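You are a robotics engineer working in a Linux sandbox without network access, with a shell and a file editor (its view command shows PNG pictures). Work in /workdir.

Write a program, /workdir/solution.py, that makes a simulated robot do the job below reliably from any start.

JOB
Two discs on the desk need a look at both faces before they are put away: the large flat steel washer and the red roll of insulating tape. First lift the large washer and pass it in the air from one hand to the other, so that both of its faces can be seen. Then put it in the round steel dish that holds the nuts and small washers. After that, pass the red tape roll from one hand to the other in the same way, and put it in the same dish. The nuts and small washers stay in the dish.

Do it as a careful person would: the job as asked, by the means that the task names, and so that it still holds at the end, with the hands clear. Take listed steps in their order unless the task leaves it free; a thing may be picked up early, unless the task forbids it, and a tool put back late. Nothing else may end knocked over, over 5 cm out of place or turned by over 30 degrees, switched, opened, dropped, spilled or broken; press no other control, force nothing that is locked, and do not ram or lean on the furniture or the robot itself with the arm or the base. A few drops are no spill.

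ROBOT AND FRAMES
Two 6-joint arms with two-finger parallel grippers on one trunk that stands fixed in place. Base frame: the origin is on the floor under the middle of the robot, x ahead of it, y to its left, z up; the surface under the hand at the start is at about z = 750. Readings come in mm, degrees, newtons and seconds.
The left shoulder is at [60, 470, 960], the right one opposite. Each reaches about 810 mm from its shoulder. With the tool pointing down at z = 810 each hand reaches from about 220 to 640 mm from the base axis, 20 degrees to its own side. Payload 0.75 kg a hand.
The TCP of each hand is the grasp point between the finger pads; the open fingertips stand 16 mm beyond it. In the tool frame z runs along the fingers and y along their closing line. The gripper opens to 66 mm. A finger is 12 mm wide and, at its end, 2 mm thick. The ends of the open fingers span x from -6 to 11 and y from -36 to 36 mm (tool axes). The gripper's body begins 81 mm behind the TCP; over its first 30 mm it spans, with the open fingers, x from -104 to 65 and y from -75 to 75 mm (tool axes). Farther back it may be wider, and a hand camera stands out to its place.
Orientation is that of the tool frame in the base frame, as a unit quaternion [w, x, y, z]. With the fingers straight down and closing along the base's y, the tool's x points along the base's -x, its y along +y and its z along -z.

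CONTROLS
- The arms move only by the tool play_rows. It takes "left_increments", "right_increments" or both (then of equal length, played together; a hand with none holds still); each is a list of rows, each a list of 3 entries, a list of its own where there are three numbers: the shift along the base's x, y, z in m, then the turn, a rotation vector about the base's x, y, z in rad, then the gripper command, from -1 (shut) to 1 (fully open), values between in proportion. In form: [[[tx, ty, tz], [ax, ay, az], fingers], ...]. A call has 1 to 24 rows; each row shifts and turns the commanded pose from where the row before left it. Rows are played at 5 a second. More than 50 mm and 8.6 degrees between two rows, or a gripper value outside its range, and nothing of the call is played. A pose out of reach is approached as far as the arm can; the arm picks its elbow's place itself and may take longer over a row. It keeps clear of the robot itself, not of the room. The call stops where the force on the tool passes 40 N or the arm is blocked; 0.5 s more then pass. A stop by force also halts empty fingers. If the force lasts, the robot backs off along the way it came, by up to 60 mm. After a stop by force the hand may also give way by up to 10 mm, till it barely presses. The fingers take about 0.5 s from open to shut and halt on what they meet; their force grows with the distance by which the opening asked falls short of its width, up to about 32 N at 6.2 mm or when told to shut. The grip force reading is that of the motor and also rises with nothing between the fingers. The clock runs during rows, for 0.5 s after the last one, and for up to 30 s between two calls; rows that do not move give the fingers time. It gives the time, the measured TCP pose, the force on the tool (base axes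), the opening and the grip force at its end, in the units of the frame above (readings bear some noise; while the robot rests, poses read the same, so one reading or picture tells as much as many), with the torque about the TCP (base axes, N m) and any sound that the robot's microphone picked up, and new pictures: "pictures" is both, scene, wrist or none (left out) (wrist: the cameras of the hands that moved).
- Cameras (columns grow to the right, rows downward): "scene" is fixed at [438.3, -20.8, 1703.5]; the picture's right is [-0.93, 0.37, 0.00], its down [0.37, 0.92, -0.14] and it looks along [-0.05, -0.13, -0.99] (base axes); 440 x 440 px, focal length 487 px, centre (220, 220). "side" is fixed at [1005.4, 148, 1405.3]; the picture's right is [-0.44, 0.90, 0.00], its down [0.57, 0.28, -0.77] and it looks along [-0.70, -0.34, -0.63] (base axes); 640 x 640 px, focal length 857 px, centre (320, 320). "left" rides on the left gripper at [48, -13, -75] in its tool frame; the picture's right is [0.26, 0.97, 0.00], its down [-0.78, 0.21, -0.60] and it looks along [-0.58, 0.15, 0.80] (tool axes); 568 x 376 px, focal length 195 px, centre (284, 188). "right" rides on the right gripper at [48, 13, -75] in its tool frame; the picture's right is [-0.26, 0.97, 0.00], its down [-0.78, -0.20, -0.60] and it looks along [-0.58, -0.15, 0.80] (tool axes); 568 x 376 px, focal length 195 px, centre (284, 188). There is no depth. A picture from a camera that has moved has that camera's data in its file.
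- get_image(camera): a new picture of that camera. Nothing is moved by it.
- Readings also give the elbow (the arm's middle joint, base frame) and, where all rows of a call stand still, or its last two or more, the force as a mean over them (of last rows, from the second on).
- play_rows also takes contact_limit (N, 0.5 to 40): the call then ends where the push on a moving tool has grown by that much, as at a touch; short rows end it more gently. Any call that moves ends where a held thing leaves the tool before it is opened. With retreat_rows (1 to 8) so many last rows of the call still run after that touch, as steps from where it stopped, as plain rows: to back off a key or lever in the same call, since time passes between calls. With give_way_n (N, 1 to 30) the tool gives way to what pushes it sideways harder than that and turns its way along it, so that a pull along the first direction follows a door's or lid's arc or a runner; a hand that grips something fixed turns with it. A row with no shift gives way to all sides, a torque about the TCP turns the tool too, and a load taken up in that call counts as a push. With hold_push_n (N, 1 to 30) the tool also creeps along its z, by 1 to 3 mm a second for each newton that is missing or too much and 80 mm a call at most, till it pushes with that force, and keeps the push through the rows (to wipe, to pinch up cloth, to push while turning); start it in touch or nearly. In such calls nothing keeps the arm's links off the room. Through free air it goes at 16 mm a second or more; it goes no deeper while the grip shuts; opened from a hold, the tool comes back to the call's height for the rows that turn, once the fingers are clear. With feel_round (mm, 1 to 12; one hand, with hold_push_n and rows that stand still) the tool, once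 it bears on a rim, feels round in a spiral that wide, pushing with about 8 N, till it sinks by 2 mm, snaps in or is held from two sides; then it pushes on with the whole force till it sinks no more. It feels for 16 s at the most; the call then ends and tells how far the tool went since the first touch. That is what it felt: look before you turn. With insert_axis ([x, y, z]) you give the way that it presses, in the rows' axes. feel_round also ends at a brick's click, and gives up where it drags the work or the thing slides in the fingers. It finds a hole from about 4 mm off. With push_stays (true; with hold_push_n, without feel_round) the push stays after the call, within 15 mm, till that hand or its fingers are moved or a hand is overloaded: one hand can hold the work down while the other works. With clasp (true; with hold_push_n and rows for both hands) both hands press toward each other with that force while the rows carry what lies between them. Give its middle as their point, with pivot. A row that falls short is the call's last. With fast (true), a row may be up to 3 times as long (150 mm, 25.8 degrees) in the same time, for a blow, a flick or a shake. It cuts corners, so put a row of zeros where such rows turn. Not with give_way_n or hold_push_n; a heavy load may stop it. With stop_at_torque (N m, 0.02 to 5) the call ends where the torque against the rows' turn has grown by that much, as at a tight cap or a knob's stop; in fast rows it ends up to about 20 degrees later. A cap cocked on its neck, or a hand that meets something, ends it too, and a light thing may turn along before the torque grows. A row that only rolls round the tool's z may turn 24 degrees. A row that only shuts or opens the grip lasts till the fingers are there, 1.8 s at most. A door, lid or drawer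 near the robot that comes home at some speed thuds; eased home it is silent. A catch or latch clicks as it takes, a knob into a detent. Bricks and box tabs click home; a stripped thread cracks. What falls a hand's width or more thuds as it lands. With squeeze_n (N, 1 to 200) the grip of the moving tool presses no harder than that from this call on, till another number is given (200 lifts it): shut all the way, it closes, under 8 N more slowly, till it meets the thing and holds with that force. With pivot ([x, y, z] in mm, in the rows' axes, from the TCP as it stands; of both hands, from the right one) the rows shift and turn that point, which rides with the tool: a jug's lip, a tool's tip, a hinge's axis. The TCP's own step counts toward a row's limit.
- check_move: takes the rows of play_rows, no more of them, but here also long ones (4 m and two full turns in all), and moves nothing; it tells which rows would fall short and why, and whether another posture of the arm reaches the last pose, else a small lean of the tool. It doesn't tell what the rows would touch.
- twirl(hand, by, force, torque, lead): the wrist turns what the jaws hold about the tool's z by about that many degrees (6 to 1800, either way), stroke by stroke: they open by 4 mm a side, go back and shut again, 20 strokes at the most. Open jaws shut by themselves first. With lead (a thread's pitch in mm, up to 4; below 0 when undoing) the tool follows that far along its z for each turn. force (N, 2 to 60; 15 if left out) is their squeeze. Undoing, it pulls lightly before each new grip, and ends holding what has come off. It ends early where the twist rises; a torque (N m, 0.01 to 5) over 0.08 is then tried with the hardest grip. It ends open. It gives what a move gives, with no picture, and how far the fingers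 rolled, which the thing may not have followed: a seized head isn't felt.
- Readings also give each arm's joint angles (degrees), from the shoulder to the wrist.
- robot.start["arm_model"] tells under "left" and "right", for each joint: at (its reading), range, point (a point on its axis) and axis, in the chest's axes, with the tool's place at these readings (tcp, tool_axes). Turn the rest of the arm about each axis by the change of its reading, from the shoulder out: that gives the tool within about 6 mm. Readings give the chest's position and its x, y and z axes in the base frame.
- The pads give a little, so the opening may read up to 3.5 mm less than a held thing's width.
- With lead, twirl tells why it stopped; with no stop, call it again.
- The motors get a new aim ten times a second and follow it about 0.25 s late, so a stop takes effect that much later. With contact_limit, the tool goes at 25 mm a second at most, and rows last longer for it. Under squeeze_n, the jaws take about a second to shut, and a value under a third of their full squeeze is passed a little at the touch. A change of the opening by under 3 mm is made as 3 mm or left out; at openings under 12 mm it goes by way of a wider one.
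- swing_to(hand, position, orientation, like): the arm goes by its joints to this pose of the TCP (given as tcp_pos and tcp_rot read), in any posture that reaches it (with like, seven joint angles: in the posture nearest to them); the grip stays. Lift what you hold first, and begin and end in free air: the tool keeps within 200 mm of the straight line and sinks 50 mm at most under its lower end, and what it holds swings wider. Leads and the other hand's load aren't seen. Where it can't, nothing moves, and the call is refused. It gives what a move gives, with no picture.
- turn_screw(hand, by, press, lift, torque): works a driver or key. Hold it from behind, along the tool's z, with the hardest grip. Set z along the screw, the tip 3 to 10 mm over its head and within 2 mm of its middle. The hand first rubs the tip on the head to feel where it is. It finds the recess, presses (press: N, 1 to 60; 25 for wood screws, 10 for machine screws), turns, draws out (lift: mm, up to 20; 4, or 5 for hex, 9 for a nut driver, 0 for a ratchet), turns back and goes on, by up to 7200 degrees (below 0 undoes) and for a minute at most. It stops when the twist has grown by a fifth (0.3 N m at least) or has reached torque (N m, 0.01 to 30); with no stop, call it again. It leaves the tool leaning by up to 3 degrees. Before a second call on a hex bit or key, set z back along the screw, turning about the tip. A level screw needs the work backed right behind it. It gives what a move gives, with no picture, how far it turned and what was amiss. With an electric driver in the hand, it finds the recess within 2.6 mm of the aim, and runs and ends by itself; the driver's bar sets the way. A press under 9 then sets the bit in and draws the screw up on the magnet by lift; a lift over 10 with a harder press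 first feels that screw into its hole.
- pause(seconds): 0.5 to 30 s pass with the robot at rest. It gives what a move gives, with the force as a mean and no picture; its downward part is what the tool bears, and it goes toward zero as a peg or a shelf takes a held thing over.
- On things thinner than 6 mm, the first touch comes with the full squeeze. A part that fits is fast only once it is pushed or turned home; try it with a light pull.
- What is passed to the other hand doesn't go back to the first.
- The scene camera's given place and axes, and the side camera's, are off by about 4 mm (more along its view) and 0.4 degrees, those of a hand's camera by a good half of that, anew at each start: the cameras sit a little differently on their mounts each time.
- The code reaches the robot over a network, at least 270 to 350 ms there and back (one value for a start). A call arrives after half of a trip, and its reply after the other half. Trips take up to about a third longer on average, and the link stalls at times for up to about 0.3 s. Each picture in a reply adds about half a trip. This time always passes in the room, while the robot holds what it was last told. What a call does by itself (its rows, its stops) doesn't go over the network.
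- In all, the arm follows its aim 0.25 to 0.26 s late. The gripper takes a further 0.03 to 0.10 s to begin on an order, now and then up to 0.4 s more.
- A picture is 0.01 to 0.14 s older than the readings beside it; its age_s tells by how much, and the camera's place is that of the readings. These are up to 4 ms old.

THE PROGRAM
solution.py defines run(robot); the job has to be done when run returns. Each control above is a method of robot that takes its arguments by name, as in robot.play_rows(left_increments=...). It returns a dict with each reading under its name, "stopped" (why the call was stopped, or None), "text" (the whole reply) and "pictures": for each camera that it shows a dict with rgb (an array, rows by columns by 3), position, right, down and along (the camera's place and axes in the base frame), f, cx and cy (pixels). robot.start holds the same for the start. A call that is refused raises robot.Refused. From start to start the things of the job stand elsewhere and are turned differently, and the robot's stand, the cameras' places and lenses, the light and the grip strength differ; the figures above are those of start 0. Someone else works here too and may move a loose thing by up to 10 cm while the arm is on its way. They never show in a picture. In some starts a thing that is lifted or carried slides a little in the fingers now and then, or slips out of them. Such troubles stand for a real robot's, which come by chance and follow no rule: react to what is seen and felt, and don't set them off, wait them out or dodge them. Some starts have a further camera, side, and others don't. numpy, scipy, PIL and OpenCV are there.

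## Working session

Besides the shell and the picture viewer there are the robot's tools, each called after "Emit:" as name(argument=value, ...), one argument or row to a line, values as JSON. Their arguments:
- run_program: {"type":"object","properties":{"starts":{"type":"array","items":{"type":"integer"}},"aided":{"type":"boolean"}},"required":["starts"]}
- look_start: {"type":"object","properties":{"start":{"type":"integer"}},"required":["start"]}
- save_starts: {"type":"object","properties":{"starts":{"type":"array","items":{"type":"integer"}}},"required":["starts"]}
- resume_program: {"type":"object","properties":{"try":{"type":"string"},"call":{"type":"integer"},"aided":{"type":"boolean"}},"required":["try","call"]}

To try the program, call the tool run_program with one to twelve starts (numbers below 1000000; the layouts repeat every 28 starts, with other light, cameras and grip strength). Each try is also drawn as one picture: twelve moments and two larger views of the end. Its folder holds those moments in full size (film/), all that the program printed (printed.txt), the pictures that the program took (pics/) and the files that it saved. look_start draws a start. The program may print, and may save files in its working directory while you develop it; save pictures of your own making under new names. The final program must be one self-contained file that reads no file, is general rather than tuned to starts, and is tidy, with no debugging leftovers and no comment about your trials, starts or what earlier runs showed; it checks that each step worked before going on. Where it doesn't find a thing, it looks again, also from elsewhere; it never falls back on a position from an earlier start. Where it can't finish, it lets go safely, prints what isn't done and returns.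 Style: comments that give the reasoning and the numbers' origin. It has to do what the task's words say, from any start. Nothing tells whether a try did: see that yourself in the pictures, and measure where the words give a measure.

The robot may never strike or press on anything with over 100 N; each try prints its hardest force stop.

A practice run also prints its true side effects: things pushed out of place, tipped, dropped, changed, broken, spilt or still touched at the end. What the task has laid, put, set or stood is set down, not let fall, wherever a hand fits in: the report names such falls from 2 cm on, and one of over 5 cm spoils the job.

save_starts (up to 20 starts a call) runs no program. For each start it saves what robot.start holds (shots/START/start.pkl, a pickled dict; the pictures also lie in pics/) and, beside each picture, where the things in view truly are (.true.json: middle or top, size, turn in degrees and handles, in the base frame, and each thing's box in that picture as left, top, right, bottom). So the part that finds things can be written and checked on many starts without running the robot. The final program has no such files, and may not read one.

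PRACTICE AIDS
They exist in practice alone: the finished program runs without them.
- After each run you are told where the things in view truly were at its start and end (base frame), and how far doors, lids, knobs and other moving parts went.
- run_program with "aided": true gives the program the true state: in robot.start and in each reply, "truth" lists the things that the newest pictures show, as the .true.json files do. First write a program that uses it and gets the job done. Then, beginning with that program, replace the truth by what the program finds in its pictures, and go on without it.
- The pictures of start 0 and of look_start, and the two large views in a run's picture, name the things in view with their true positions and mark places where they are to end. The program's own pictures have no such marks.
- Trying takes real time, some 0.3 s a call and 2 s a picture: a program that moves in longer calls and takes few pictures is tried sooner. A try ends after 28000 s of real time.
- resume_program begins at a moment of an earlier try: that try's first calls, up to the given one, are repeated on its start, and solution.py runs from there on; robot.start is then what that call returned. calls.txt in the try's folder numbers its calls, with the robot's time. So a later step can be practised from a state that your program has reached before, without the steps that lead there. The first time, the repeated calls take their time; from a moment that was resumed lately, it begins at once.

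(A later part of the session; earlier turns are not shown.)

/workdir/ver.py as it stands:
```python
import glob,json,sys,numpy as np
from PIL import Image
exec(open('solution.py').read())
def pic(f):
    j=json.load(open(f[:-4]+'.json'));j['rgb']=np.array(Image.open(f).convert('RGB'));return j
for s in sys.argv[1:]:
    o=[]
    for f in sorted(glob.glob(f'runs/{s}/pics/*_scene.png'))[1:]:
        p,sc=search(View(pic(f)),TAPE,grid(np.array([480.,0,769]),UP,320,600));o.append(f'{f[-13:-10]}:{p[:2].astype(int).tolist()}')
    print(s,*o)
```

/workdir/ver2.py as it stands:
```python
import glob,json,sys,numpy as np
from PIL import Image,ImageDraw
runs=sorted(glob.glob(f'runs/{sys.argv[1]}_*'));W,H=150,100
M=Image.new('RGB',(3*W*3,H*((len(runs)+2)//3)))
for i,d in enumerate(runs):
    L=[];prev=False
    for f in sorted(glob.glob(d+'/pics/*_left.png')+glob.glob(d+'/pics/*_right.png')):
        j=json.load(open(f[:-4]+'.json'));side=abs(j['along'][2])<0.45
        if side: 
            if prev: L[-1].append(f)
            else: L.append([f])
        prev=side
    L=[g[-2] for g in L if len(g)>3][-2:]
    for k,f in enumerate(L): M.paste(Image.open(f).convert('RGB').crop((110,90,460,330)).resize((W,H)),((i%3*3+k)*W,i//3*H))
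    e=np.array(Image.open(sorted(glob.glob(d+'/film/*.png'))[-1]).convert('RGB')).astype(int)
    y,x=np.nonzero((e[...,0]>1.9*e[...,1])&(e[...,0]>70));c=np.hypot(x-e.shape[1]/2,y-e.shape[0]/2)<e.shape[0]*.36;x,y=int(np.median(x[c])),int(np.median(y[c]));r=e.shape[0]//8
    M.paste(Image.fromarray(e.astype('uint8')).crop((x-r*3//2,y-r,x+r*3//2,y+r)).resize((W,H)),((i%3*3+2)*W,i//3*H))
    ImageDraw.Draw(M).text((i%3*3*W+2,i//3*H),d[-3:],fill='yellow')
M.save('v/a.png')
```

View /workdir/v/a.png

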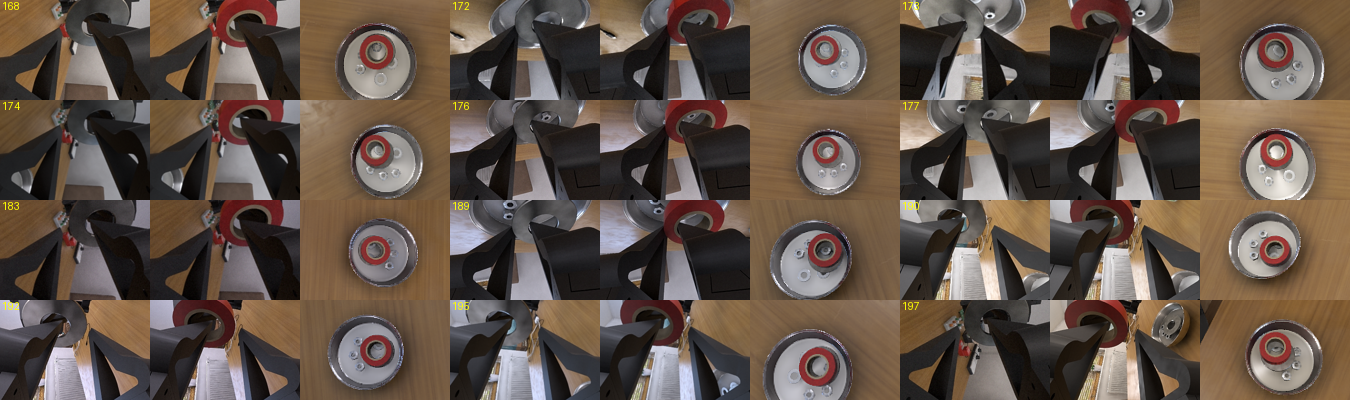

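Emit:
run_program(
  starts=[198,199,203,206,5611,5612,5614,5616,5620,5623,5625,5626],
)

```text
start 198: the program ran to its end; ended at 179 s after 73 calls; force stops 0; side effects: none; picture: runs/038_start198/film.png
truly, at the start (base frame, mm): large steel washer middle [281.0, 205.0, 752.0], turned -74.0 degrees; steel parts dish middle [520.0, 166.0, 771.0], turned -90.0 degrees; insulating tape middle [295.0, 16.0, 759.0], turned -78.0 degrees; blue press top middle [381.0, -126.0, 850.0], turned to 0.0 degrees (shut 0.0, open 20.0); gel bottle cap middle [381.0, -126.0, 836.0], turned 154.0 degrees; hand gel bottle middle [381.0, -126.0, 794.0], turned 154.0 degrees; washer middle [498.0, 150.0, 765.0], turned -90.0 degrees; nut middle [538.0, 140.0, 768.0], turned -90.0 degrees; washer middle [498.0, 186.0, 765.0], turned -90.0 degrees; rechargeable battery middle [537.0, 429.0, 778.0], turned 95.0 degrees; nut middle [550.0, 166.0, 768.0], turned -50.0 degrees; nut middle [540.0, 191.0, 768.0], turned -80.0 degrees; rechargeable battery middle [537.0, 465.0, 778.0], turned 58.0 degrees; rechargeable battery middle [573.0, 429.0, 778.0], turned -16.0 degrees; rechargeable battery middle [537.0, 501.0, 778.0], turned 21.0 degrees; rechargeable battery middle [573.0, 465.0, 778.0], turned -53.0 degrees
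truly, at the end (base frame, mm): large steel washer middle [513.0, 157.0, 772.0], turned 87.0 degrees; steel parts dish middle [520.0, 166.0, 771.0], turned -90.0 degrees; insulating tape middle [512.0, 157.0, 783.0], turned 110.0 degrees; parts scale tare button middle [344.0, -660.0, 769.0], slid to -0.0 (shut 0.0, open 2.0); parts scale middle [430.0, -605.0, 759.0], turned -90.0 degrees; rechargeable battery middle [537.0, 501.0, 778.0], turned 21.0 degrees; rechargeable battery middle [537.0, 465.0, 778.0], turned 58.0 degrees; rechargeable battery middle [537.0, 429.0, 778.0], turned 95.0 degrees; rechargeable battery middle [573.0, 501.0, 778.0], turned -90.0 degrees; rechargeable battery middle [573.0, 465.0, 778.0], turned -53.0 degrees; battery rack middle [555.0, 465.0, 761.0], turned -90.0 degrees; rechargeable battery middle [573.0, 429.0, 778.0], turned -16.0 degrees; circuit board middle [555.0, 645.0, 757.0], turned -90.0 degrees; test button middle [660.0, 435.0, 786.0], slid to -0.0 (shut 0.0, open 2.0); monitor lead plug middle [652.0, -491.0, 758.0], turned 0.0 degrees; motor test rig middle [504.0, -857.0, 779.0], turned -90.0 degrees
truly, parts that move: blue press top turns from 0 (shut) to 20 (open) degrees: 0 at the start, 0 to 0 on the way, 0 at the end; test button slides from 0 (shut) to 2 (open) mm: -0 at the start, -0 to -0 on the way, -0 at the end; battery charger lid turns from 0 (shut) to 125 (open) degrees: -0 at the start, -0 to -0 on the way, -0 at the end; motor test rig lid turns from 0 (shut) to 125 (open) degrees: -0 at the start, -0 to -0 on the way, -0 at the end; battery tester lid turns from 0 (shut) to 125 (open) degrees: -0 at the start, -0 to -0 on the way, -0 at the end; parts scale tare button slides from 0 (shut) to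 2 (open) mm: -0 at the start, -0 to -0 on the way, -0 at the end
The large washer was passed and lies in the dish.
The red tape roll was passed and lies in the dish.

start 199: the program ran to its end; ended at 231 s after 88 calls; force stops 0; side effects: none; picture: runs/038_start199/film.png
truly, at the start (base frame, mm): large steel washer middle [342.0, 10.0, 752.0], turned -118.0 degrees; steel parts dish middle [574.0, -69.0, 771.0], turned -104.0 degrees; insulating tape middle [392.0, -185.0, 759.0], turned -77.0 degrees; blue press top middle [369.0, -293.0, 850.0], turned to 0.0 degrees (shut 0.0, open 20.0); gel bottle cap middle [369.0, -293.0, 836.0], turned 154.0 degrees; hand gel bottle middle [369.0, -293.0, 794.0], turned 154.0 degrees; washer middle [557.0, -45.0, 765.0], turned -104.0 degrees; washer middle [549.0, -79.0, 765.0], turned -104.0 degrees; nut middle [599.0, -50.0, 768.0], turned -94.0 degrees; nut middle [585.0, -99.0, 768.0], turned -104.0 degrees; nut middle [603.0, -76.0, 768.0], turned -64.0 degrees
truly, at the end (base frame, mm): large steel washer middle [553.0, -72.0, 769.0], turned -61.0 degrees; steel parts dish middle [574.0, -69.0, 771.0], turned -104.0 degrees; insulating tape middle [549.0, -75.0, 780.0], turned 44.0 degrees; blue press top middle [369.0, -293.0, 850.0], turned to 0.0 degrees (shut 0.0, open 20.0); gel bottle cap middle [369.0, -293.0, 836.0], turned 154.0 degrees; parts scale tare button middle [394.0, -710.0, 769.0], slid to -0.0 (shut 0.0, open 2.0); parts scale middle [480.0, -655.0, 759.0], turned -90.0 degrees; hand gel bottle middle [369.0, -293.0, 794.0], turned 154.0 degrees
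truly, parts that move: blue press top turns from 0 (shut) to 20 (open) degrees: 0 at the start, 0 to 0 on the way, 0 at the end; parts scale tare button slides from 0 (shut) to 2 (open) mm: -0 at the start, -0 to -0 on the way, -0 at the end; motor test rig lid turns from 0 (shut) to 125 (open) degrees: -0 at the start, -0 to -0 on the way, -0 at the end
With the large washer: stopped in row 12 (left hand): the held thing left the tool; the commanded pose is now the measured one.
The large washer was passed and lies in the dish.
The red tape roll was passed and lies in the dish.

start 203: the program ran to its end; ended at 193 s after 74 calls; force stops 0; side effects: none; picture: runs/038_start203/film.png
truly, at the start (base frame, mm): large steel washer middle [422.0, 310.0, 752.0], turned -90.0 degrees; steel parts dish middle [554.0, 108.0, 771.0], turned -179.0 degrees; insulating tape middle [387.0, 75.0, 759.0], turned 165.0 degrees; blue press top middle [381.0, -161.0, 850.0], turned to 0.0 degrees (shut 0.0, open 20.0); gel bottle cap middle [381.0, -161.0, 836.0], turned 154.0 degrees; hand gel bottle middle [381.0, -161.0, 794.0], turned 154.0 degrees; rechargeable battery middle [537.0, 429.0, 778.0], turned 95.0 degrees; rechargeable battery middle [537.0, 465.0, 778.0], turned 58.0 degrees; nut middle [528.0, 89.0, 768.0], turned -179.0 degrees; rechargeable battery middle [537.0, 501.0, 778.0], turned 21.0 degrees; rechargeable battery middle [573.0, 429.0, 778.0], turned -16.0 degrees; rechargeable battery middle [573.0, 465.0, 778.0], turned -53.0 degrees; nut middle [555.0, 78.0, 768.0], turned -139.0 degrees; battery rack middle [555.0, 465.0, 761.0], turned -90.0 degrees; washer middle [537.0, 130.0, 765.0], turned -179.0 degrees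; rechargeable battery middle [573.0, 501.0, 778.0], turned -90.0 degrees
truly, at the end (base frame, mm): large steel washer middle [540.0, 104.0, 773.0], turned 143.0 degrees; steel parts dish middle [554.0, 108.0, 771.0], turned -179.0 degrees; insulating tape middle [539.0, 107.0, 784.0], turned -129.0 degrees; parts scale tare button middle [344.0, -660.0, 769.0], slid to -0.0 (shut 0.0, open 2.0); parts scale middle [430.0, -605.0, 759.0], turned -90.0 degrees; rechargeable battery middle [537.0, 501.0, 778.0], turned 21.0 degrees; rechargeable battery middle [537.0, 465.0, 778.0], turned 58.0 degrees; rechargeable battery middle [537.0, 429.0, 778.0], turned 95.0 degrees; rechargeable battery middle [573.0, 501.0, 778.0], turned -90.0 degrees; rechargeable battery middle [573.0, 465.0, 778.0], turned -53.0 degrees; battery rack middle [555.0, 465.0, 761.0], turned -90.0 degrees; rechargeable battery middle [573.0, 429.0, 778.0], turned -16.0 degrees; motor test rig middle [504.0, -857.0, 779.0], turned -90.0 degrees; test button middle [660.0, 435.0, 786.0], slid to -0.0 (shut 0.0, open 2.0); blue press top middle [381.0, -161.0, 850.0], turned to 0.0 degrees (shut 0.0, open 20.0); monitor lead plug middle [652.0, -490.0, 758.0], turned 0.0 degrees
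truly, parts that move: blue press top turns from 0 (shut) to 20 (open) degrees: 0 at the start, 0 to 0 on the way, 0 at the end; test button slides from 0 (shut) to 2 (open) mm: -0 at the start, -0 to -0 on the way, -0 at the end; battery charger lid turns from 0 (shut) to 125 (open) degrees: -0 at the start, -0 to -0 on the way, -0 at the end; motor test rig lid turns from 0 (shut) to 125 (open) degrees: -0 at the start, -0 to -0 on the way, -0 at the end; battery tester lid turns from 0 (shut) to 125 (open) degrees: -0 at the start, -0 to -0 on the way, -0 at the end; parts scale tare button slides from 0 (shut) to 2 (open) mm: -0 at the start, -0 to -0 on the way, -0 at the end
The large washer was passed and lies in the dish.
The red tape roll was passed and lies in the dish.

start 206: the program ran to its end; ended at 185 s after 75 calls; force stops 0; side effects: none; picture: runs/038_start206/film.png
truly, at the start (base frame, mm): large steel washer middle [523.0, 242.0, 752.0], turned 152.0 degrees; steel parts dish middle [597.0, 36.0, 771.0], turned 27.0 degrees; insulating tape middle [442.0, -21.0, 759.0], turned 115.0 degrees; blue press top middle [431.0, -203.0, 850.0], turned to 0.0 degrees (shut 0.0, open 20.0); gel bottle cap middle [431.0, -203.0, 836.0], turned 154.0 degrees; hand gel bottle middle [431.0, -203.0, 794.0], turned 154.0 degrees; rechargeable battery middle [587.0, 379.0, 778.0], turned 95.0 degrees; rechargeable battery middle [587.0, 415.0, 778.0], turned 58.0 degrees; rechargeable battery middle [623.0, 379.0, 778.0], turned -16.0 degrees; rechargeable battery middle [587.0, 451.0, 778.0], turned 21.0 degrees; rechargeable battery middle [623.0, 415.0, 778.0], turned -53.0 degrees; battery rack middle [605.0, 415.0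, 761.0], turned -90.0 degrees; nut middle [566.0, 42.0, 768.0], turned 37.0 degrees; rechargeable battery middle [623.0, 451.0, 778.0], turned -90.0 degrees; washer middle [589.0, 7.0, 765.0], turned 27.0 degrees; nut middle [583.0, 63.0, 768.0], turned 67.0 degrees
truly, at the end (base frame, mm): large steel washer middle [574.0, 44.0, 774.0], turned -107.0 degrees; steel parts dish middle [597.0, 36.0, 771.0], turned 27.0 degrees; insulating tape middle [572.0, 49.0, 786.0], turned -55.0 degrees; parts scale tare button middle [394.0, -710.0, 769.0], slid to -0.0 (shut 0.0, open 2.0); parts scale middle [480.0, -655.0, 759.0], turned -90.0 degrees; rechargeable battery middle [587.0, 451.0, 778.0], turned 21.0 degrees; rechargeable battery middle [587.0, 415.0, 778.0], turned 58.0 degrees; circuit board middle [605.0, 595.0, 757.0], turned -90.0 degrees; blue press top middle [431.0, -203.0, 850.0], turned to 0.0 degrees (shut 0.0, open 20.0); rechargeable battery middle [587.0, 379.0, 778.0], turned 95.0 degrees; rechargeable battery middle [623.0, 451.0, 778.0], turned -90.0 degrees; gel bottle cap middle [431.0, -203.0, 836.0], turned 154.0 degrees; battery rack middle [605.0, 415.0, 761.0], turned -90.0 degrees; rechargeable battery middle [623.0, 415.0, 778.0], turned -53.0 degrees; rechargeable battery middle [623.0, 379.0, 778.0], turned -16.0 degrees; hand gel bottle middle [431.0, -203.0, 794.0], turned 154.0 degrees
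truly, parts that move: blue press top turns from 0 (shut) to 20 (open) degrees: 0 at the start, 0 to 0 on the way, 0 at the end; parts scale tare button slides from 0 (shut) to 2 (open) mm: -0 at the start, -0 to -0 on the way, -0 at the end; test button slides from 0 (shut) to 2 (open) mm: -0 at the start, -0 to -0 on the way, -0 at the end; motor test rig lid turns from 0 (shut) to 125 (open) degrees: -0 at the start, -0 to -0 on the way, -0 at the end
The large washer was passed and lies in the dish.
The red tape roll was passed and lies in the dish.

start 5611: the program ran to its end; ended at 179 s after 72 calls; force stops 0; side effects: none; picture: runs/038_start5611/film.png
truly, at the start (base frame, mm): large steel washer middle [447.0, 48.0, 752.0], turned 118.0 degrees; steel parts dish middle [632.0, -62.0, 771.0], turned -167.0 degrees; insulating tape middle [488.0, -101.0, 759.0], turned -72.0 degrees; blue press top middle [431.0, -309.0, 850.0], turned to 0.0 degrees (shut 0.0, open 20.0); gel bottle cap middle [431.0, -309.0, 836.0], turned 154.0 degrees; hand gel bottle middle [431.0, -309.0, 794.0], turned 154.0 degrees; washer middle [612.0, -44.0, 765.0], turned -167.0 degrees; nut middle [611.0, -85.0, 768.0], turned -167.0 degrees; washer middle [647.0, -36.0, 765.0], turned -167.0 degrees; nut middle [639.0, -91.0, 768.0], turned -127.0 degrees; nut middle [661.0, -76.0, 768.0], turned -157.0 degrees
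truly, at the end (base frame, mm): large steel washer middle [610.0, -68.0, 772.0], turned -162.0 degrees; steel parts dish middle [632.0, -62.0, 771.0], turned -167.0 degrees; insulating tape middle [605.0, -71.0, 785.0], turned 32.0 degrees; parts scale tare button middle [394.0, -660.0, 769.0], slid to -0.0 (shut 0.0, open 2.0); blue press top middle [431.0, -309.0, 850.0], turned to 0.0 degrees (shut 0.0, open 20.0); gel bottle cap middle [431.0, -309.0, 836.0], turned 154.0 degrees; parts scale middle [480.0, -605.0, 759.0], turned -90.0 degrees; hand gel bottle middle [431.0, -309.0, 794.0], turned 154.0 degrees; rechargeable battery middle [587.0, 465.0, 778.0], turned 58.0 degrees; rechargeable battery middle [587.0, 429.0, 778.0], turned 95.0 degrees; battery rack middle [605.0, 465.0, 761.0], turned -90.0 degrees; rechargeable battery middle [623.0, 429.0, 778.0], turned -16.0 degrees; motor test rig lid middle [561.0, -800.0, 807.0], turned to -0.0 degrees (shut 0.0, open 125.0)
truly, parts that move: blue press top turns from 0 (shut) to 20 (open) degrees: 0 at the start, 0 to 0 on the way, 0 at the end; parts scale tare button slides from 0 (shut) to 2 (open) mm: -0 at the start, -0 to -0 on the way, -0 at the end; motor test rig lid turns from 0 (shut) to 125 (open) degrees: -0 at the start, -0 to -0 on the way, -0 at the end
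The large washer was passed and lies in the dish.
The red tape roll was passed and lies in the dish.

start 5612: the program ran to its end; ended at 150 s after 61 calls; force stops 0; side effects: none; picture: runs/038_start5612/film.png
truly, at the start (base frame, mm): large steel washer middle [279.0, 175.0, 752.0], turned 153.0 degrees; steel parts dish middle [520.0, 29.0, 771.0], turned -91.0 degrees; insulating tape middle [332.0, -35.0, 759.0], turned -10.0 degrees; blue press top middle [336.0, -243.0, 850.0], turned to 0.0 degrees (shut 0.0, open 20.0); gel bottle cap middle [336.0, -243.0, 836.0], turned 154.0 degrees; rechargeable battery middle [573.0, 429.0, 778.0], turned -16.0 degrees; hand gel bottle middle [336.0, -243.0, 794.0], turned 154.0 degrees; battery rack middle [555.0, 465.0, 761.0], turned -90.0 degrees; washer middle [498.0, 49.0, 765.0], turned -91.0 degrees; nut middle [540.0, 54.0, 768.0], turned -81.0 degrees; test button middle [660.0, 435.0, 786.0], slid to -0.0 (shut 0.0, open 2.0); washer middle [498.0, 13.0, 765.0], turned -91.0 degrees; nut middle [550.0, 28.0, 768.0], turned -51.0 degrees; battery tester lid middle [711.0, 435.0, 806.0], turned to -0.0 degrees (shut 0.0, open 125.0); nut middle [538.0, 3.0, 768.0], turned -91.0 degrees; battery tester middle [692.0, 435.0, 779.0], turned -90.0 degrees
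truly, at the end (base frame, mm): large steel washer middle [495.0, 21.0, 769.0], turned -165.0 degrees; steel parts dish middle [520.0, 29.0, 771.0], turned -91.0 degrees; insulating tape middle [501.0, 34.0, 780.0], turned 24.0 degrees; parts scale tare button middle [344.0, -660.0, 769.0], slid to -0.0 (shut 0.0, open 2.0); parts scale middle [430.0, -605.0, 759.0], turned -90.0 degrees; blue press top middle [336.0, -243.0, 850.0], turned to 0.0 degrees (shut 0.0, open 20.0); gel bottle cap middle [336.0, -243.0, 836.0], turned 154.0 degrees; motor switch middle [482.0, -794.0, 791.0], slid to 0.0 (shut 0.0, open 12.0); hand gel bottle middle [336.0, -243.0, 794.0], turned 154.0 degrees; motor test rig lid middle [511.0, -800.0, 807.0], turned to -0.0 degrees (shut 0.0, open 125.0); front thumb screw middle [639.0, -510.0, 758.0], turned to 0.0 degrees (shut 0.0, open 720.0); monitor lead plug middle [652.0, -491.0, 758.0], turned 0.0 degrees; motor test rig middle [504.0, -857.0, 779.0], turned -90.0 degrees; video adapter middle [652.0, -436.0, 759.0], turned 0.0 degrees
truly, parts that move: blue press top turns from 0 (shut) to 20 (open) degrees: 0 at the start, 0 to 0 on the way, 0 at the end; test button slides from 0 (shut) to 2 (open) mm: -0 at the start, -0 to -0 on the way, -0 at the end; battery tester lid turns from 0 (shut) to 125 (open) degrees: -0 at the start, -0 to -0 on the way, -0 at the end; parts scale tare button slides from 0 (shut) to 2 (open) mm: -0 at the start, -0 to -0 on the way, -0 at the end; motor switch slides from 0 (shut) to 12 (open) mm: 0 at the start, 0 to 0 on the way, 0 at the end; motor test rig lid turns from 0 (shut) to 125 (open) degrees: -0 at the start, -0 to -0 on the way, -0 at the end; front thumb screw turns from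 0 (shut) to 720 (open) degrees: 0 at the start, 0 to 0 on the way, 0 at the end; battery charger lid turns from 0 (shut) to 125 (open) degrees: -0 at the start, -0 to -0 on the way, -0 at the end
The large washer was passed and lies in the dish.
The red tape roll was passed and lies in the dish.

start 5614: the program ran to its end; ended at 211 s after 85 calls; force stops 0; side effects: none; picture: runs/038_start5614/film.png
truly, at the start (base frame, mm): large steel washer middle [481.0, 218.0, 752.0], turned -104.0 degrees; steel parts dish middle [601.0, 58.0, 771.0], turned 98.0 degrees; insulating tape middle [435.0, -80.0, 759.0], turned 1.0 degrees; blue press top middle [503.0, -293.0, 850.0], turned to 0.0 degrees (shut 0.0, open 20.0); gel bottle cap middle [503.0, -293.0, 836.0], turned 154.0 degrees; hand gel bottle middle [503.0, -293.0, 794.0], turned 154.0 degrees; nut middle [585.0, 30.0, 768.0], turned 108.0 degrees; nut middle [571.0, 54.0, 768.0], turned 138.0 degrees; nut middle [579.0, 81.0, 768.0], turned 98.0 degrees; washer middle [626.0, 41.0, 765.0], turned 98.0 degrees; washer middle [620.0, 77.0, 765.0], turned 98.0 degrees
truly, at the end (base frame, mm): large steel washer middle [574.0, 61.0, 774.0], turned 139.0 degrees; steel parts dish middle [601.0, 58.0, 771.0], turned 98.0 degrees; insulating tape middle [574.0, 62.0, 786.0], turned -6.0 degrees; parts scale tare button middle [394.0, -710.0, 769.0], slid to -0.0 (shut 0.0, open 2.0); parts scale middle [480.0, -655.0, 759.0], turned -90.0 degrees; blue press top middle [503.0, -293.0, 850.0], turned to 0.0 degrees (shut 0.0, open 20.0); gel bottle cap middle [503.0, -293.0, 836.0], turned 154.0 degrees; rechargeable battery middle [587.0, 451.0, 778.0], turned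 21.0 degrees; rechargeable battery middle [587.0, 415.0, 778.0], turned 58.0 degrees; hand gel bottle middle [503.0, -293.0, 794.0], turned 154.0 degrees; circuit board middle [605.0, 595.0, 757.0], turned -90.0 degrees; rechargeable battery middle [587.0, 379.0, 778.0], turned 95.0 degrees; rechargeable battery middle [623.0, 451.0, 778.0], turned -90.0 degrees; battery rack middle [605.0, 415.0, 761.0], turned -90.0 degrees; rechargeable battery middle [623.0, 415.0, 778.0], turned -53.0 degrees; rechargeable battery middle [623.0, 379.0, 778.0], turned -16.0 degrees
truly, parts that move: blue press top turns from 0 (shut) to 20 (open) degrees: 0 at the start, 0 to 0 on the way, 0 at the end; parts scale tare button slides from 0 (shut) to 2 (open) mm: -0 at the start, -0 to -0 on the way, -0 at the end; test button slides from 0 (shut) to 2 (open) mm: -0 at the start, -0 to -0 on the way, -0 at the end
With the red tape roll: the red tape roll is not where it was.
The large washer was passed and lies in the dish.
The red tape roll was passed and lies in the dish.

start 5616: the program ran to its end; ended at 160 s after 62 calls; force stops 0; side effects: none; picture: runs/038_start5616/film.png
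truly, at the start (base frame, mm): large steel washer middle [372.0, -6.0, 752.0], turned 118.0 degrees; steel parts dish middle [564.0, -29.0, 771.0], turned -4.0 degrees; insulating tape middle [452.0, -168.0, 759.0], turned 89.0 degrees; blue press top middle [381.0, -312.0, 850.0], turned to 0.0 degrees (shut 0.0, open 20.0); gel bottle cap middle [381.0, -312.0, 836.0], turned 154.0 degrees; nut middle [540.0, -7.0, 768.0], turned 6.0 degrees; hand gel bottle middle [381.0, -312.0, 794.0], turned 154.0 degrees; nut middle [566.0, 1.0, 768.0], turned 36.0 degrees; washer middle [543.0, -50.0, 765.0], turned -4.0 degrees; nut middle [591.0, -13.0, 768.0], turned -4.0 degrees; washer middle [578.0, -52.0, 765.0], turned -4.0 degrees
truly, at the end (base frame, mm): large steel washer middle [539.0, -38.0, 772.0], turned -144.0 degrees; steel parts dish middle [564.0, -29.0, 771.0], turned -4.0 degrees; insulating tape middle [538.0, -16.0, 786.0], turned -93.0 degrees; parts scale tare button middle [344.0, -660.0, 769.0], slid to -0.0 (shut 0.0, open 2.0); parts scale middle [430.0, -605.0, 759.0], turned -90.0 degrees; blue press top middle [381.0, -312.0, 850.0], turned to 0.0 degrees (shut 0.0, open 20.0); gel bottle cap middle [381.0, -312.0, 836.0], turned 154.0 degrees; hand gel bottle middle [381.0, -312.0, 794.0], turned 154.0 degrees; motor test rig lid middle [511.0, -800.0, 807.0], turned to -0.0 degrees (shut 0.0, open 125.0); front thumb screw middle [639.0, -510.0, 758.0], turned to 0.0 degrees (shut 0.0, open 720.0); motor test rig middle [504.0, -857.0, 779.0], turned -90.0 degrees; monitor lead plug middle [652.0, -491.0, 758.0], turned 0.0 degrees; video adapter middle [652.0, -436.0, 759.0], turned 0.0 degrees
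truly, parts that move: blue press top turns from 0 (shut) to 20 (open) degrees: 0 at the start, 0 to 0 on the way, 0 at the end; parts scale tare button slides from 0 (shut) to 2 (open) mm: -0 at the start, -0 to -0 on the way, -0 at the end; motor test rig lid turns from 0 (shut) to 125 (open) degrees: -0 at the start, -0 to -0 on the way, -0 at the end; front thumb screw turns from 0 (shut) to 720 (open) degrees: 0 at the start, 0 to 0 on the way, 0 at the end
The large washer was passed and lies in the dish.
The red tape roll was passed and lies in the dish.

start 5620: the program ran to its end; ended at 148 s after 60 calls; force stops 0; side effects: none; picture: runs/038_start5620/film.png
truly, at the start (base frame, mm): large steel washer middle [322.0, 129.0, 752.0], turned 22.0 degrees; steel parts dish middle [520.0, 75.0, 771.0], turned -90.0 degrees; insulating tape middle [482.0, -119.0, 759.0], turned -148.0 degrees; blue press top middle [381.0, -217.0, 850.0], turned to 0.0 degrees (shut 0.0, open 20.0); gel bottle cap middle [381.0, -217.0, 836.0], turned 154.0 degrees; hand gel bottle middle [381.0, -217.0, 794.0], turned 154.0 degrees; washer middle [498.0, 59.0, 765.0], turned -90.0 degrees; nut middle [538.0, 49.0, 768.0], turned -90.0 degrees; washer middle [498.0, 95.0, 765.0], turned -90.0 degrees; nut middle [550.0, 75.0, 768.0], turned -50.0 degrees; nut middle [540.0, 100.0, 768.0], turned -80.0 degrees; rechargeable battery middle [537.0, 329.0, 778.0], turned 95.0 degrees; rechargeable battery middle [537.0, 365.0, 778.0], turned 58.0 degrees; rechargeable battery middle [573.0, 329.0, 778.0], turned -16.0 degrees; rechargeable battery middle [573.0, 365.0, 778.0], turned -53.0 degrees; battery rack middle [555.0, 365.0, 761.0],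 turned -90.0 degrees
truly, at the end (base frame, mm): large steel washer middle [502.0, 69.0, 771.0], turned -28.0 degrees; steel parts dish middle [520.0, 75.0, 771.0], turned -90.0 degrees; insulating tape middle [502.0, 73.0, 782.0], turned 150.0 degrees; parts scale middle [430.0, -705.0, 759.0], turned -90.0 degrees; parts scale tare button middle [344.0, -760.0, 769.0], slid to -0.0 (shut 0.0, open 2.0); circuit board middle [555.0, 545.0, 757.0], turned -90.0 degrees; rechargeable battery middle [537.0, 401.0, 778.0], turned 21.0 degrees; blue press top middle [381.0, -217.0, 850.0], turned to 0.0 degrees (shut 0.0, open 20.0); rechargeable battery middle [537.0, 365.0, 778.0], turned 58.0 degrees; gel bottle cap middle [381.0, -217.0, 836.0], turned 154.0 degrees; rechargeable battery middle [573.0, 401.0, 778.0], turned -90.0 degrees; rechargeable battery middle [537.0, 329.0, 778.0], turned 95.0 degrees; rechargeable battery middle [573.0, 365.0, 778.0], turned -53.0 degrees; battery rack middle [555.0, 365.0, 761.0], turned -90.0 degrees; hand gel bottle middle [381.0, -217.0, 794.0], turned 154.0 degrees; rechargeable battery middle [573.0, 329.0, 778.0], turned -16.0 degrees
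truly, parts that move: blue press top turns from 0 (shut) to 20 (open) degrees: 0 at the start, 0 to 0 on the way, 0 at the end; test button slides from 0 (shut) to 2 (open) mm: -0 at the start, -0 to -0 on the way, -0 at the end; battery tester lid turns from 0 (shut) to 125 (open) degrees: -0 at the start, -0 to -0 on the way, -0 at the end; parts scale tare button slides from 0 (shut) to 2 (open) mm: -0 at the start, -0 to -0 on the way, -0 at the end
The large washer was passed and lies in the dish.
The red tape roll was passed and lies in the dish.

start 5623: the program ran to its end; ended at 177 s after 70 calls; force stops 0; side effects: none; picture: runs/038_start5623/film.png
truly, at the start (base frame, mm): large steel washer middle [318.0, 100.0, 752.0], turned 37.0 degrees; steel parts dish middle [512.0, -20.0, 771.0], turned -63.0 degrees; insulating tape middle [269.0, -174.0, 759.0], turned 10.0 degrees; blue press top middle [272.0, -343.0, 850.0], turned to 0.0 degrees (shut 0.0, open 20.0); gel bottle cap middle [272.0, -343.0, 836.0], turned 154.0 degrees; washer middle [483.0, -12.0, 765.0], turned -63.0 degrees; nut middle [519.0, 11.0, 768.0], turned -53.0 degrees; hand gel bottle middle [272.0, -343.0, 794.0], turned 154.0 degrees; washer middle [500.0, -44.0, 765.0], turned -63.0 degrees; nut middle [539.0, -7.0, 768.0], turned -23.0 degrees; rechargeable battery middle [537.0, 329.0, 778.0], turned 95.0 degrees; nut middle [540.0, -35.0, 768.0], turned -63.0 degrees; rechargeable battery middle [573.0, 329.0, 778.0], turned -16.0 degrees; battery rack middle [555.0, 365.0, 761.0], turned -90.0 degrees; test button middle [660.0, 335.0, 786.0], slid to -0.0 (shut 0.0, open 2.0)
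truly, at the end (base frame, mm): large steel washer middle [491.0, -21.0, 769.0], turned -49.0 degrees; steel parts dish middle [512.0, -20.0, 771.0], turned -63.0 degrees; insulating tape middle [491.0, -11.0, 781.0], turned 8.0 degrees; blue press top middle [272.0, -343.0, 850.0], turned to 0.0 degrees (shut 0.0, open 20.0); gel bottle cap middle [272.0, -343.0, 836.0], turned 154.0 degrees; hand gel bottle middle [272.0, -343.0, 794.0], turned 154.0 degrees; parts scale middle [430.0, -705.0, 759.0], turned -90.0 degrees; parts scale tare button middle [344.0, -760.0, 769.0], slid to -0.0 (shut 0.0, open 2.0); rechargeable battery middle [537.0, 329.0, 778.0], turned 95.0 degrees; battery rack middle [555.0, 365.0, 761.0], turned -90.0 degrees; video adapter middle [652.0, -536.0, 759.0], turned 0.0 degrees; monitor lead plug middle [652.0, -591.0, 758.0], turned 0.0 degrees
truly, parts that move: blue press top turns from 0 (shut) to 20 (open) degrees: 0 at the start, 0 to 0 on the way, 0 at the end; test button slides from 0 (shut) to 2 (open) mm: -0 at the start, -0 to -0 on the way, -0 at the end; parts scale tare button slides from 0 (shut) to 2 (open) mm: -0 at the start, -0 to -0 on the way, -0 at the end; battery charger lid turns from 0 (shut) to 125 (open) degrees: -0 at the start, -0 to -0 on the way, -0 at the end; battery tester lid turns from 0 (shut) to 125 (open) degrees: -0 at the start, -0 to -0 on the way, -0 at the end
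With the red tape roll: the red tape roll is not where it was.
The large washer was passed and lies in the dish.
The red tape roll was passed and lies in the dish.

start 5625: the program ran to its end; ended at 186 s after 73 calls; force stops 0; side effects: none; picture: runs/038_start5625/film.png
truly, at the start (base frame, mm): large steel washer middle [408.0, 175.0, 752.0], turned -85.0 degrees; steel parts dish middle [586.0, 58.0, 771.0], turned -36.0 degrees; insulating tape middle [392.0, -42.0, 759.0], turned 69.0 degrees; blue press top middle [381.0, -213.0, 850.0], turned to 0.0 degrees (shut 0.0, open 20.0); gel bottle cap middle [381.0, -213.0, 836.0], turned 154.0 degrees; hand gel bottle middle [381.0, -213.0, 794.0], turned 154.0 degrees; washer middle [557.0, 52.0, 765.0], turned -36.0 degrees; washer middle [586.0, 31.0, 765.0], turned -36.0 degrees; nut middle [577.0, 89.0, 768.0], turned -26.0 degrees; nut middle [618.0, 57.0, 768.0], turned -36.0 degrees; nut middle [604.0, 82.0, 768.0], turned 4.0 degrees; rechargeable battery middle [537.0, 379.0, 778.0], turned 95.0 degrees; rechargeable battery middle [537.0, 415.0, 778.0], turned 58.0 degrees
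truly, at the end (base frame, mm): large steel washer middle [565.0, 62.0, 771.0], turned 129.0 degrees; steel parts dish middle [586.0, 58.0, 771.0], turned -36.0 degrees; insulating tape middle [559.0, 66.0, 783.0], turned -43.0 degrees; parts scale middle [430.0, -655.0, 759.0], turned -90.0 degrees; parts scale tare button middle [344.0, -710.0, 769.0], slid to -0.0 (shut 0.0, open 2.0); rechargeable battery middle [537.0, 451.0, 778.0], turned 21.0 degrees; rechargeable battery middle [537.0, 415.0, 778.0], turned 58.0 degrees; circuit board middle [555.0, 595.0, 757.0], turned -90.0 degrees; rechargeable battery middle [573.0, 451.0, 778.0], turned -90.0 degrees; rechargeable battery middle [537.0, 379.0, 778.0], turned 95.0 degrees; rechargeable battery middle [573.0, 415.0, 778.0], turned -53.0 degrees; battery rack middle [555.0, 415.0, 761.0], turned -90.0 degrees; blue press top middle [381.0, -213.0, 850.0], turned to 0.0 degrees (shut 0.0, open 20.0); gel bottle cap middle [381.0, -213.0, 836.0], turned 154.0 degrees; rechargeable battery middle [573.0, 379.0, 778.0], turned -16.0 degrees; hand gel bottle middle [381.0, -213.0, 794.0], turned 154.0 degrees
truly, parts that move: blue press top turns from 0 (shut) to 20 (open) degrees: 0 at the start, 0 to 0 on the way, 0 at the end; parts scale tare button slides from 0 (shut) to 2 (open) mm: -0 at the start, -0 to -0 on the way, -0 at the end; motor test rig lid turns from 0 (shut) to 125 (open) degrees: -0 at the start, -0 to -0 on the way, -0 at the end; test button slides from 0 (shut) to 2 (open) mm: -0 at the start, -0 to -0 on the way, -0 at the end; battery tester lid turns from 0 (shut) to 125 (open) degrees: -0 at the start, -0 to -0 on the way, -0 at the end; battery charger lid turns from 0 (shut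) to 125 (open) degrees: -0 at the start, -0 to -0 on the way, -0 at the end
The large washer was passed and lies in the dish.
The red tape roll was passed and lies in the dish.

start 5626: the program ran to its end; ended at 155 s after 60 calls; force stops 0; side effects: none; picture: runs/038_start5626/film.png
truly, at the start (base frame, mm): large steel washer middle [267.0, 82.0, 752.0], turned -136.0 degrees; steel parts dish middle [527.0, 26.0, 771.0], turned -125.0 degrees; insulating tape middle [359.0, -142.0, 759.0], turned 89.0 degrees; blue press top middle [331.0, -226.0, 850.0], turned to 0.0 degrees (shut 0.0, open 20.0); gel bottle cap middle [331.0, -226.0, 836.0], turned 154.0 degrees; hand gel bottle middle [331.0, -226.0, 794.0], turned 154.0 degrees; washer middle [500.0, 25.0, 765.0], turned -125.0 degrees; washer middle [520.0, 55.0, 765.0], turned -125.0 degrees; nut middle [527.0, -6.0, 768.0], turned -125.0 degrees; nut middle [558.0, 35.0, 768.0], turned -115.0 degrees; nut middle [552.0, 9.0, 768.0], turned -85.0 degrees; rechargeable battery middle [487.0, 379.0, 778.0], turned 95.0 degrees; rechargeable battery middle [523.0, 379.0, 778.0], turned -16.0 degrees; rechargeable battery middle [487.0, 415.0, 778.0], turned 58.0 degrees; battery rack middle [505.0, 415.0, 761.0], turned -90.0 degrees
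truly, at the end (base frame, mm): large steel washer middle [507.0, 18.0, 771.0], turned 116.0 degrees; steel parts dish middle [527.0, 26.0, 771.0], turned -125.0 degrees; insulating tape middle [505.0, 31.0, 782.0], turned -139.0 degrees; parts scale middle [380.0, -655.0, 759.0], turned -90.0 degrees; parts scale tare button middle [294.0, -710.0, 769.0], slid to -0.0 (shut 0.0, open 2.0); rechargeable battery middle [487.0, 415.0, 778.0], turned 58.0 degrees; rechargeable battery middle [487.0, 379.0, 778.0], turned 95.0 degrees; battery rack middle [505.0, 415.0, 761.0], turned -90.0 degrees; blue press top middle [331.0, -226.0, 850.0], turned to 0.0 degrees (shut 0.0, open 20.0); rechargeable battery middle [523.0, 379.0, 778.0], turned -16.0 degrees; gel bottle cap middle [331.0, -226.0, 836.0], turned 154.0 degrees; monitor lead plug middle [602.0, -540.0, 758.0], turned 0.0 degrees; video adapter middle [602.0, -485.0, 759.0], turned 0.0 degrees; hand gel bottle middle [331.0, -226.0, 794.0], turned 154.0 degrees; motor switch middle [432.0, -844.0, 791.0], slid to 0.0 (shut 0.0, open 12.0); motor test rig lid middle [462.0, -850.0, 807.0], turned to -0.0 degrees (shut 0.0, open 125.0)
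truly, parts that move: blue press top turns from 0 (shut) to 20 (open) degrees: 0 at the start, 0 to 0 on the way, 0 at the end; motor test rig lid turns from 0 (shut) to 125 (open) degrees: -0 at the start, -0 to -0 on the way, -0 at the end; test button slides from 0 (shut) to 2 (open) mm: -0 at the start, -0 to -0 on the way, -0 at the end; battery tester lid turns from 0 (shut) to 125 (open) degrees: -0 at the start, -0 to -0 on the way, -0 at the end; battery charger lid turns from 0 (shut) to 125 (open) degrees: -0 at the start, -0 to -0 on the way, -0 at the end; parts scale tare button slides from 0 (shut) to 2 (open) mm: -0 at the start, -0 to -0 on the way, -0 at the end; motor switch slides from 0 (shut) to 12 (open) mm: 0 at the start, 0 to 0 on the way, 0 at the end
The large washer was passed and lies in the dish.
The red tape roll was passed and lies in the dish.
```

```bash
cd /workdir && sed -i "s/side=abs(j\['along'\]\[2\])<0.45/side=abs(j['along'][2])<0.45 and j['position'][2]>930/; s/f'runs\/{sys.argv\[1\]}_\*'/f'runs\/03[78]_*'/; s/W,H=150,100/W,H=135,90/" ver2.py && python3 ver2.py x; python3 ver.py 038_start5614 038_start5623; cmp solution.py runs/038_start5626/solution.py && cmp solution.py runs/037_start168/solution.py && echo same; grep -c "left the tool" runs/03[78]*/printed.txt | grep -v ":0"; grep -l "not where" runs/03[78]*/printed.txt | wc -l; grep -n -i "trial\|start [0-9]\|earlier\|practice\|debug" solution.py
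```

```text
038_start5614 002:[430, -84] 021:[430, -84] 063:[430, -84] 072:[502, -132]
038_start5623 002:[264, -176] 043:[264, -176] 052:[318, -228]
same
runs/037_start176/printed.txt:1
runs/037_start192/printed.txt:2
runs/038_start199/printed.txt:1
6
```

View /workdir/v/a.png

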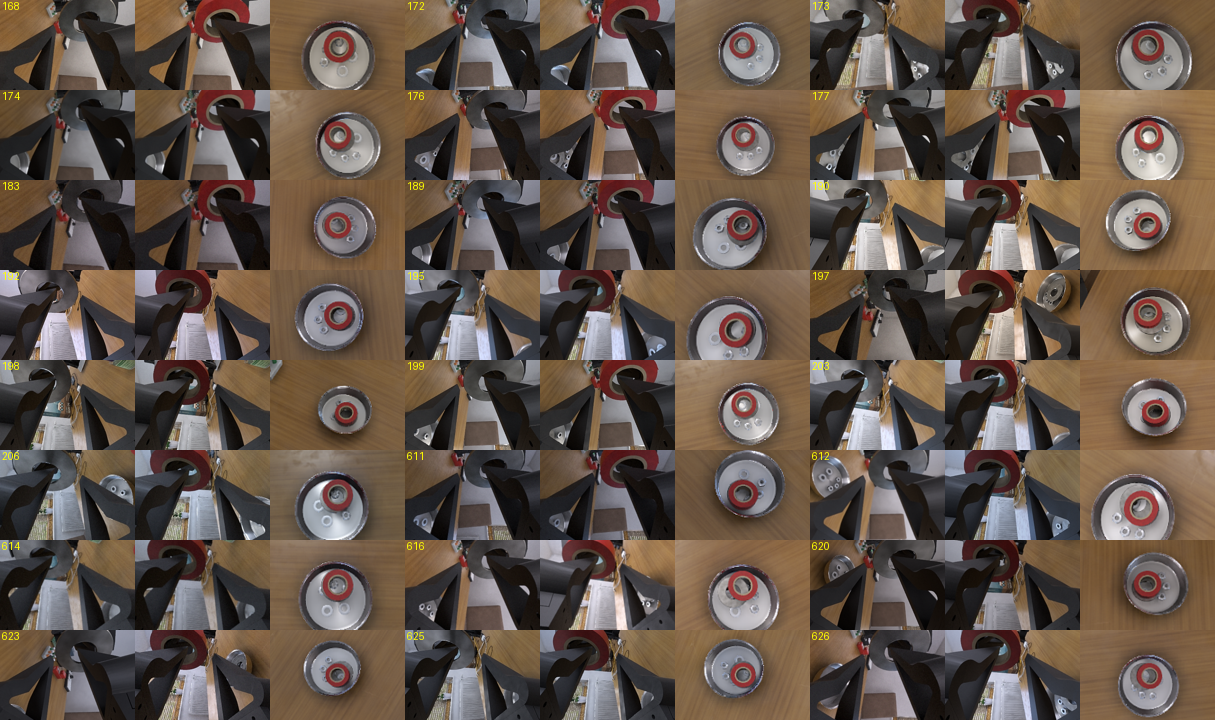

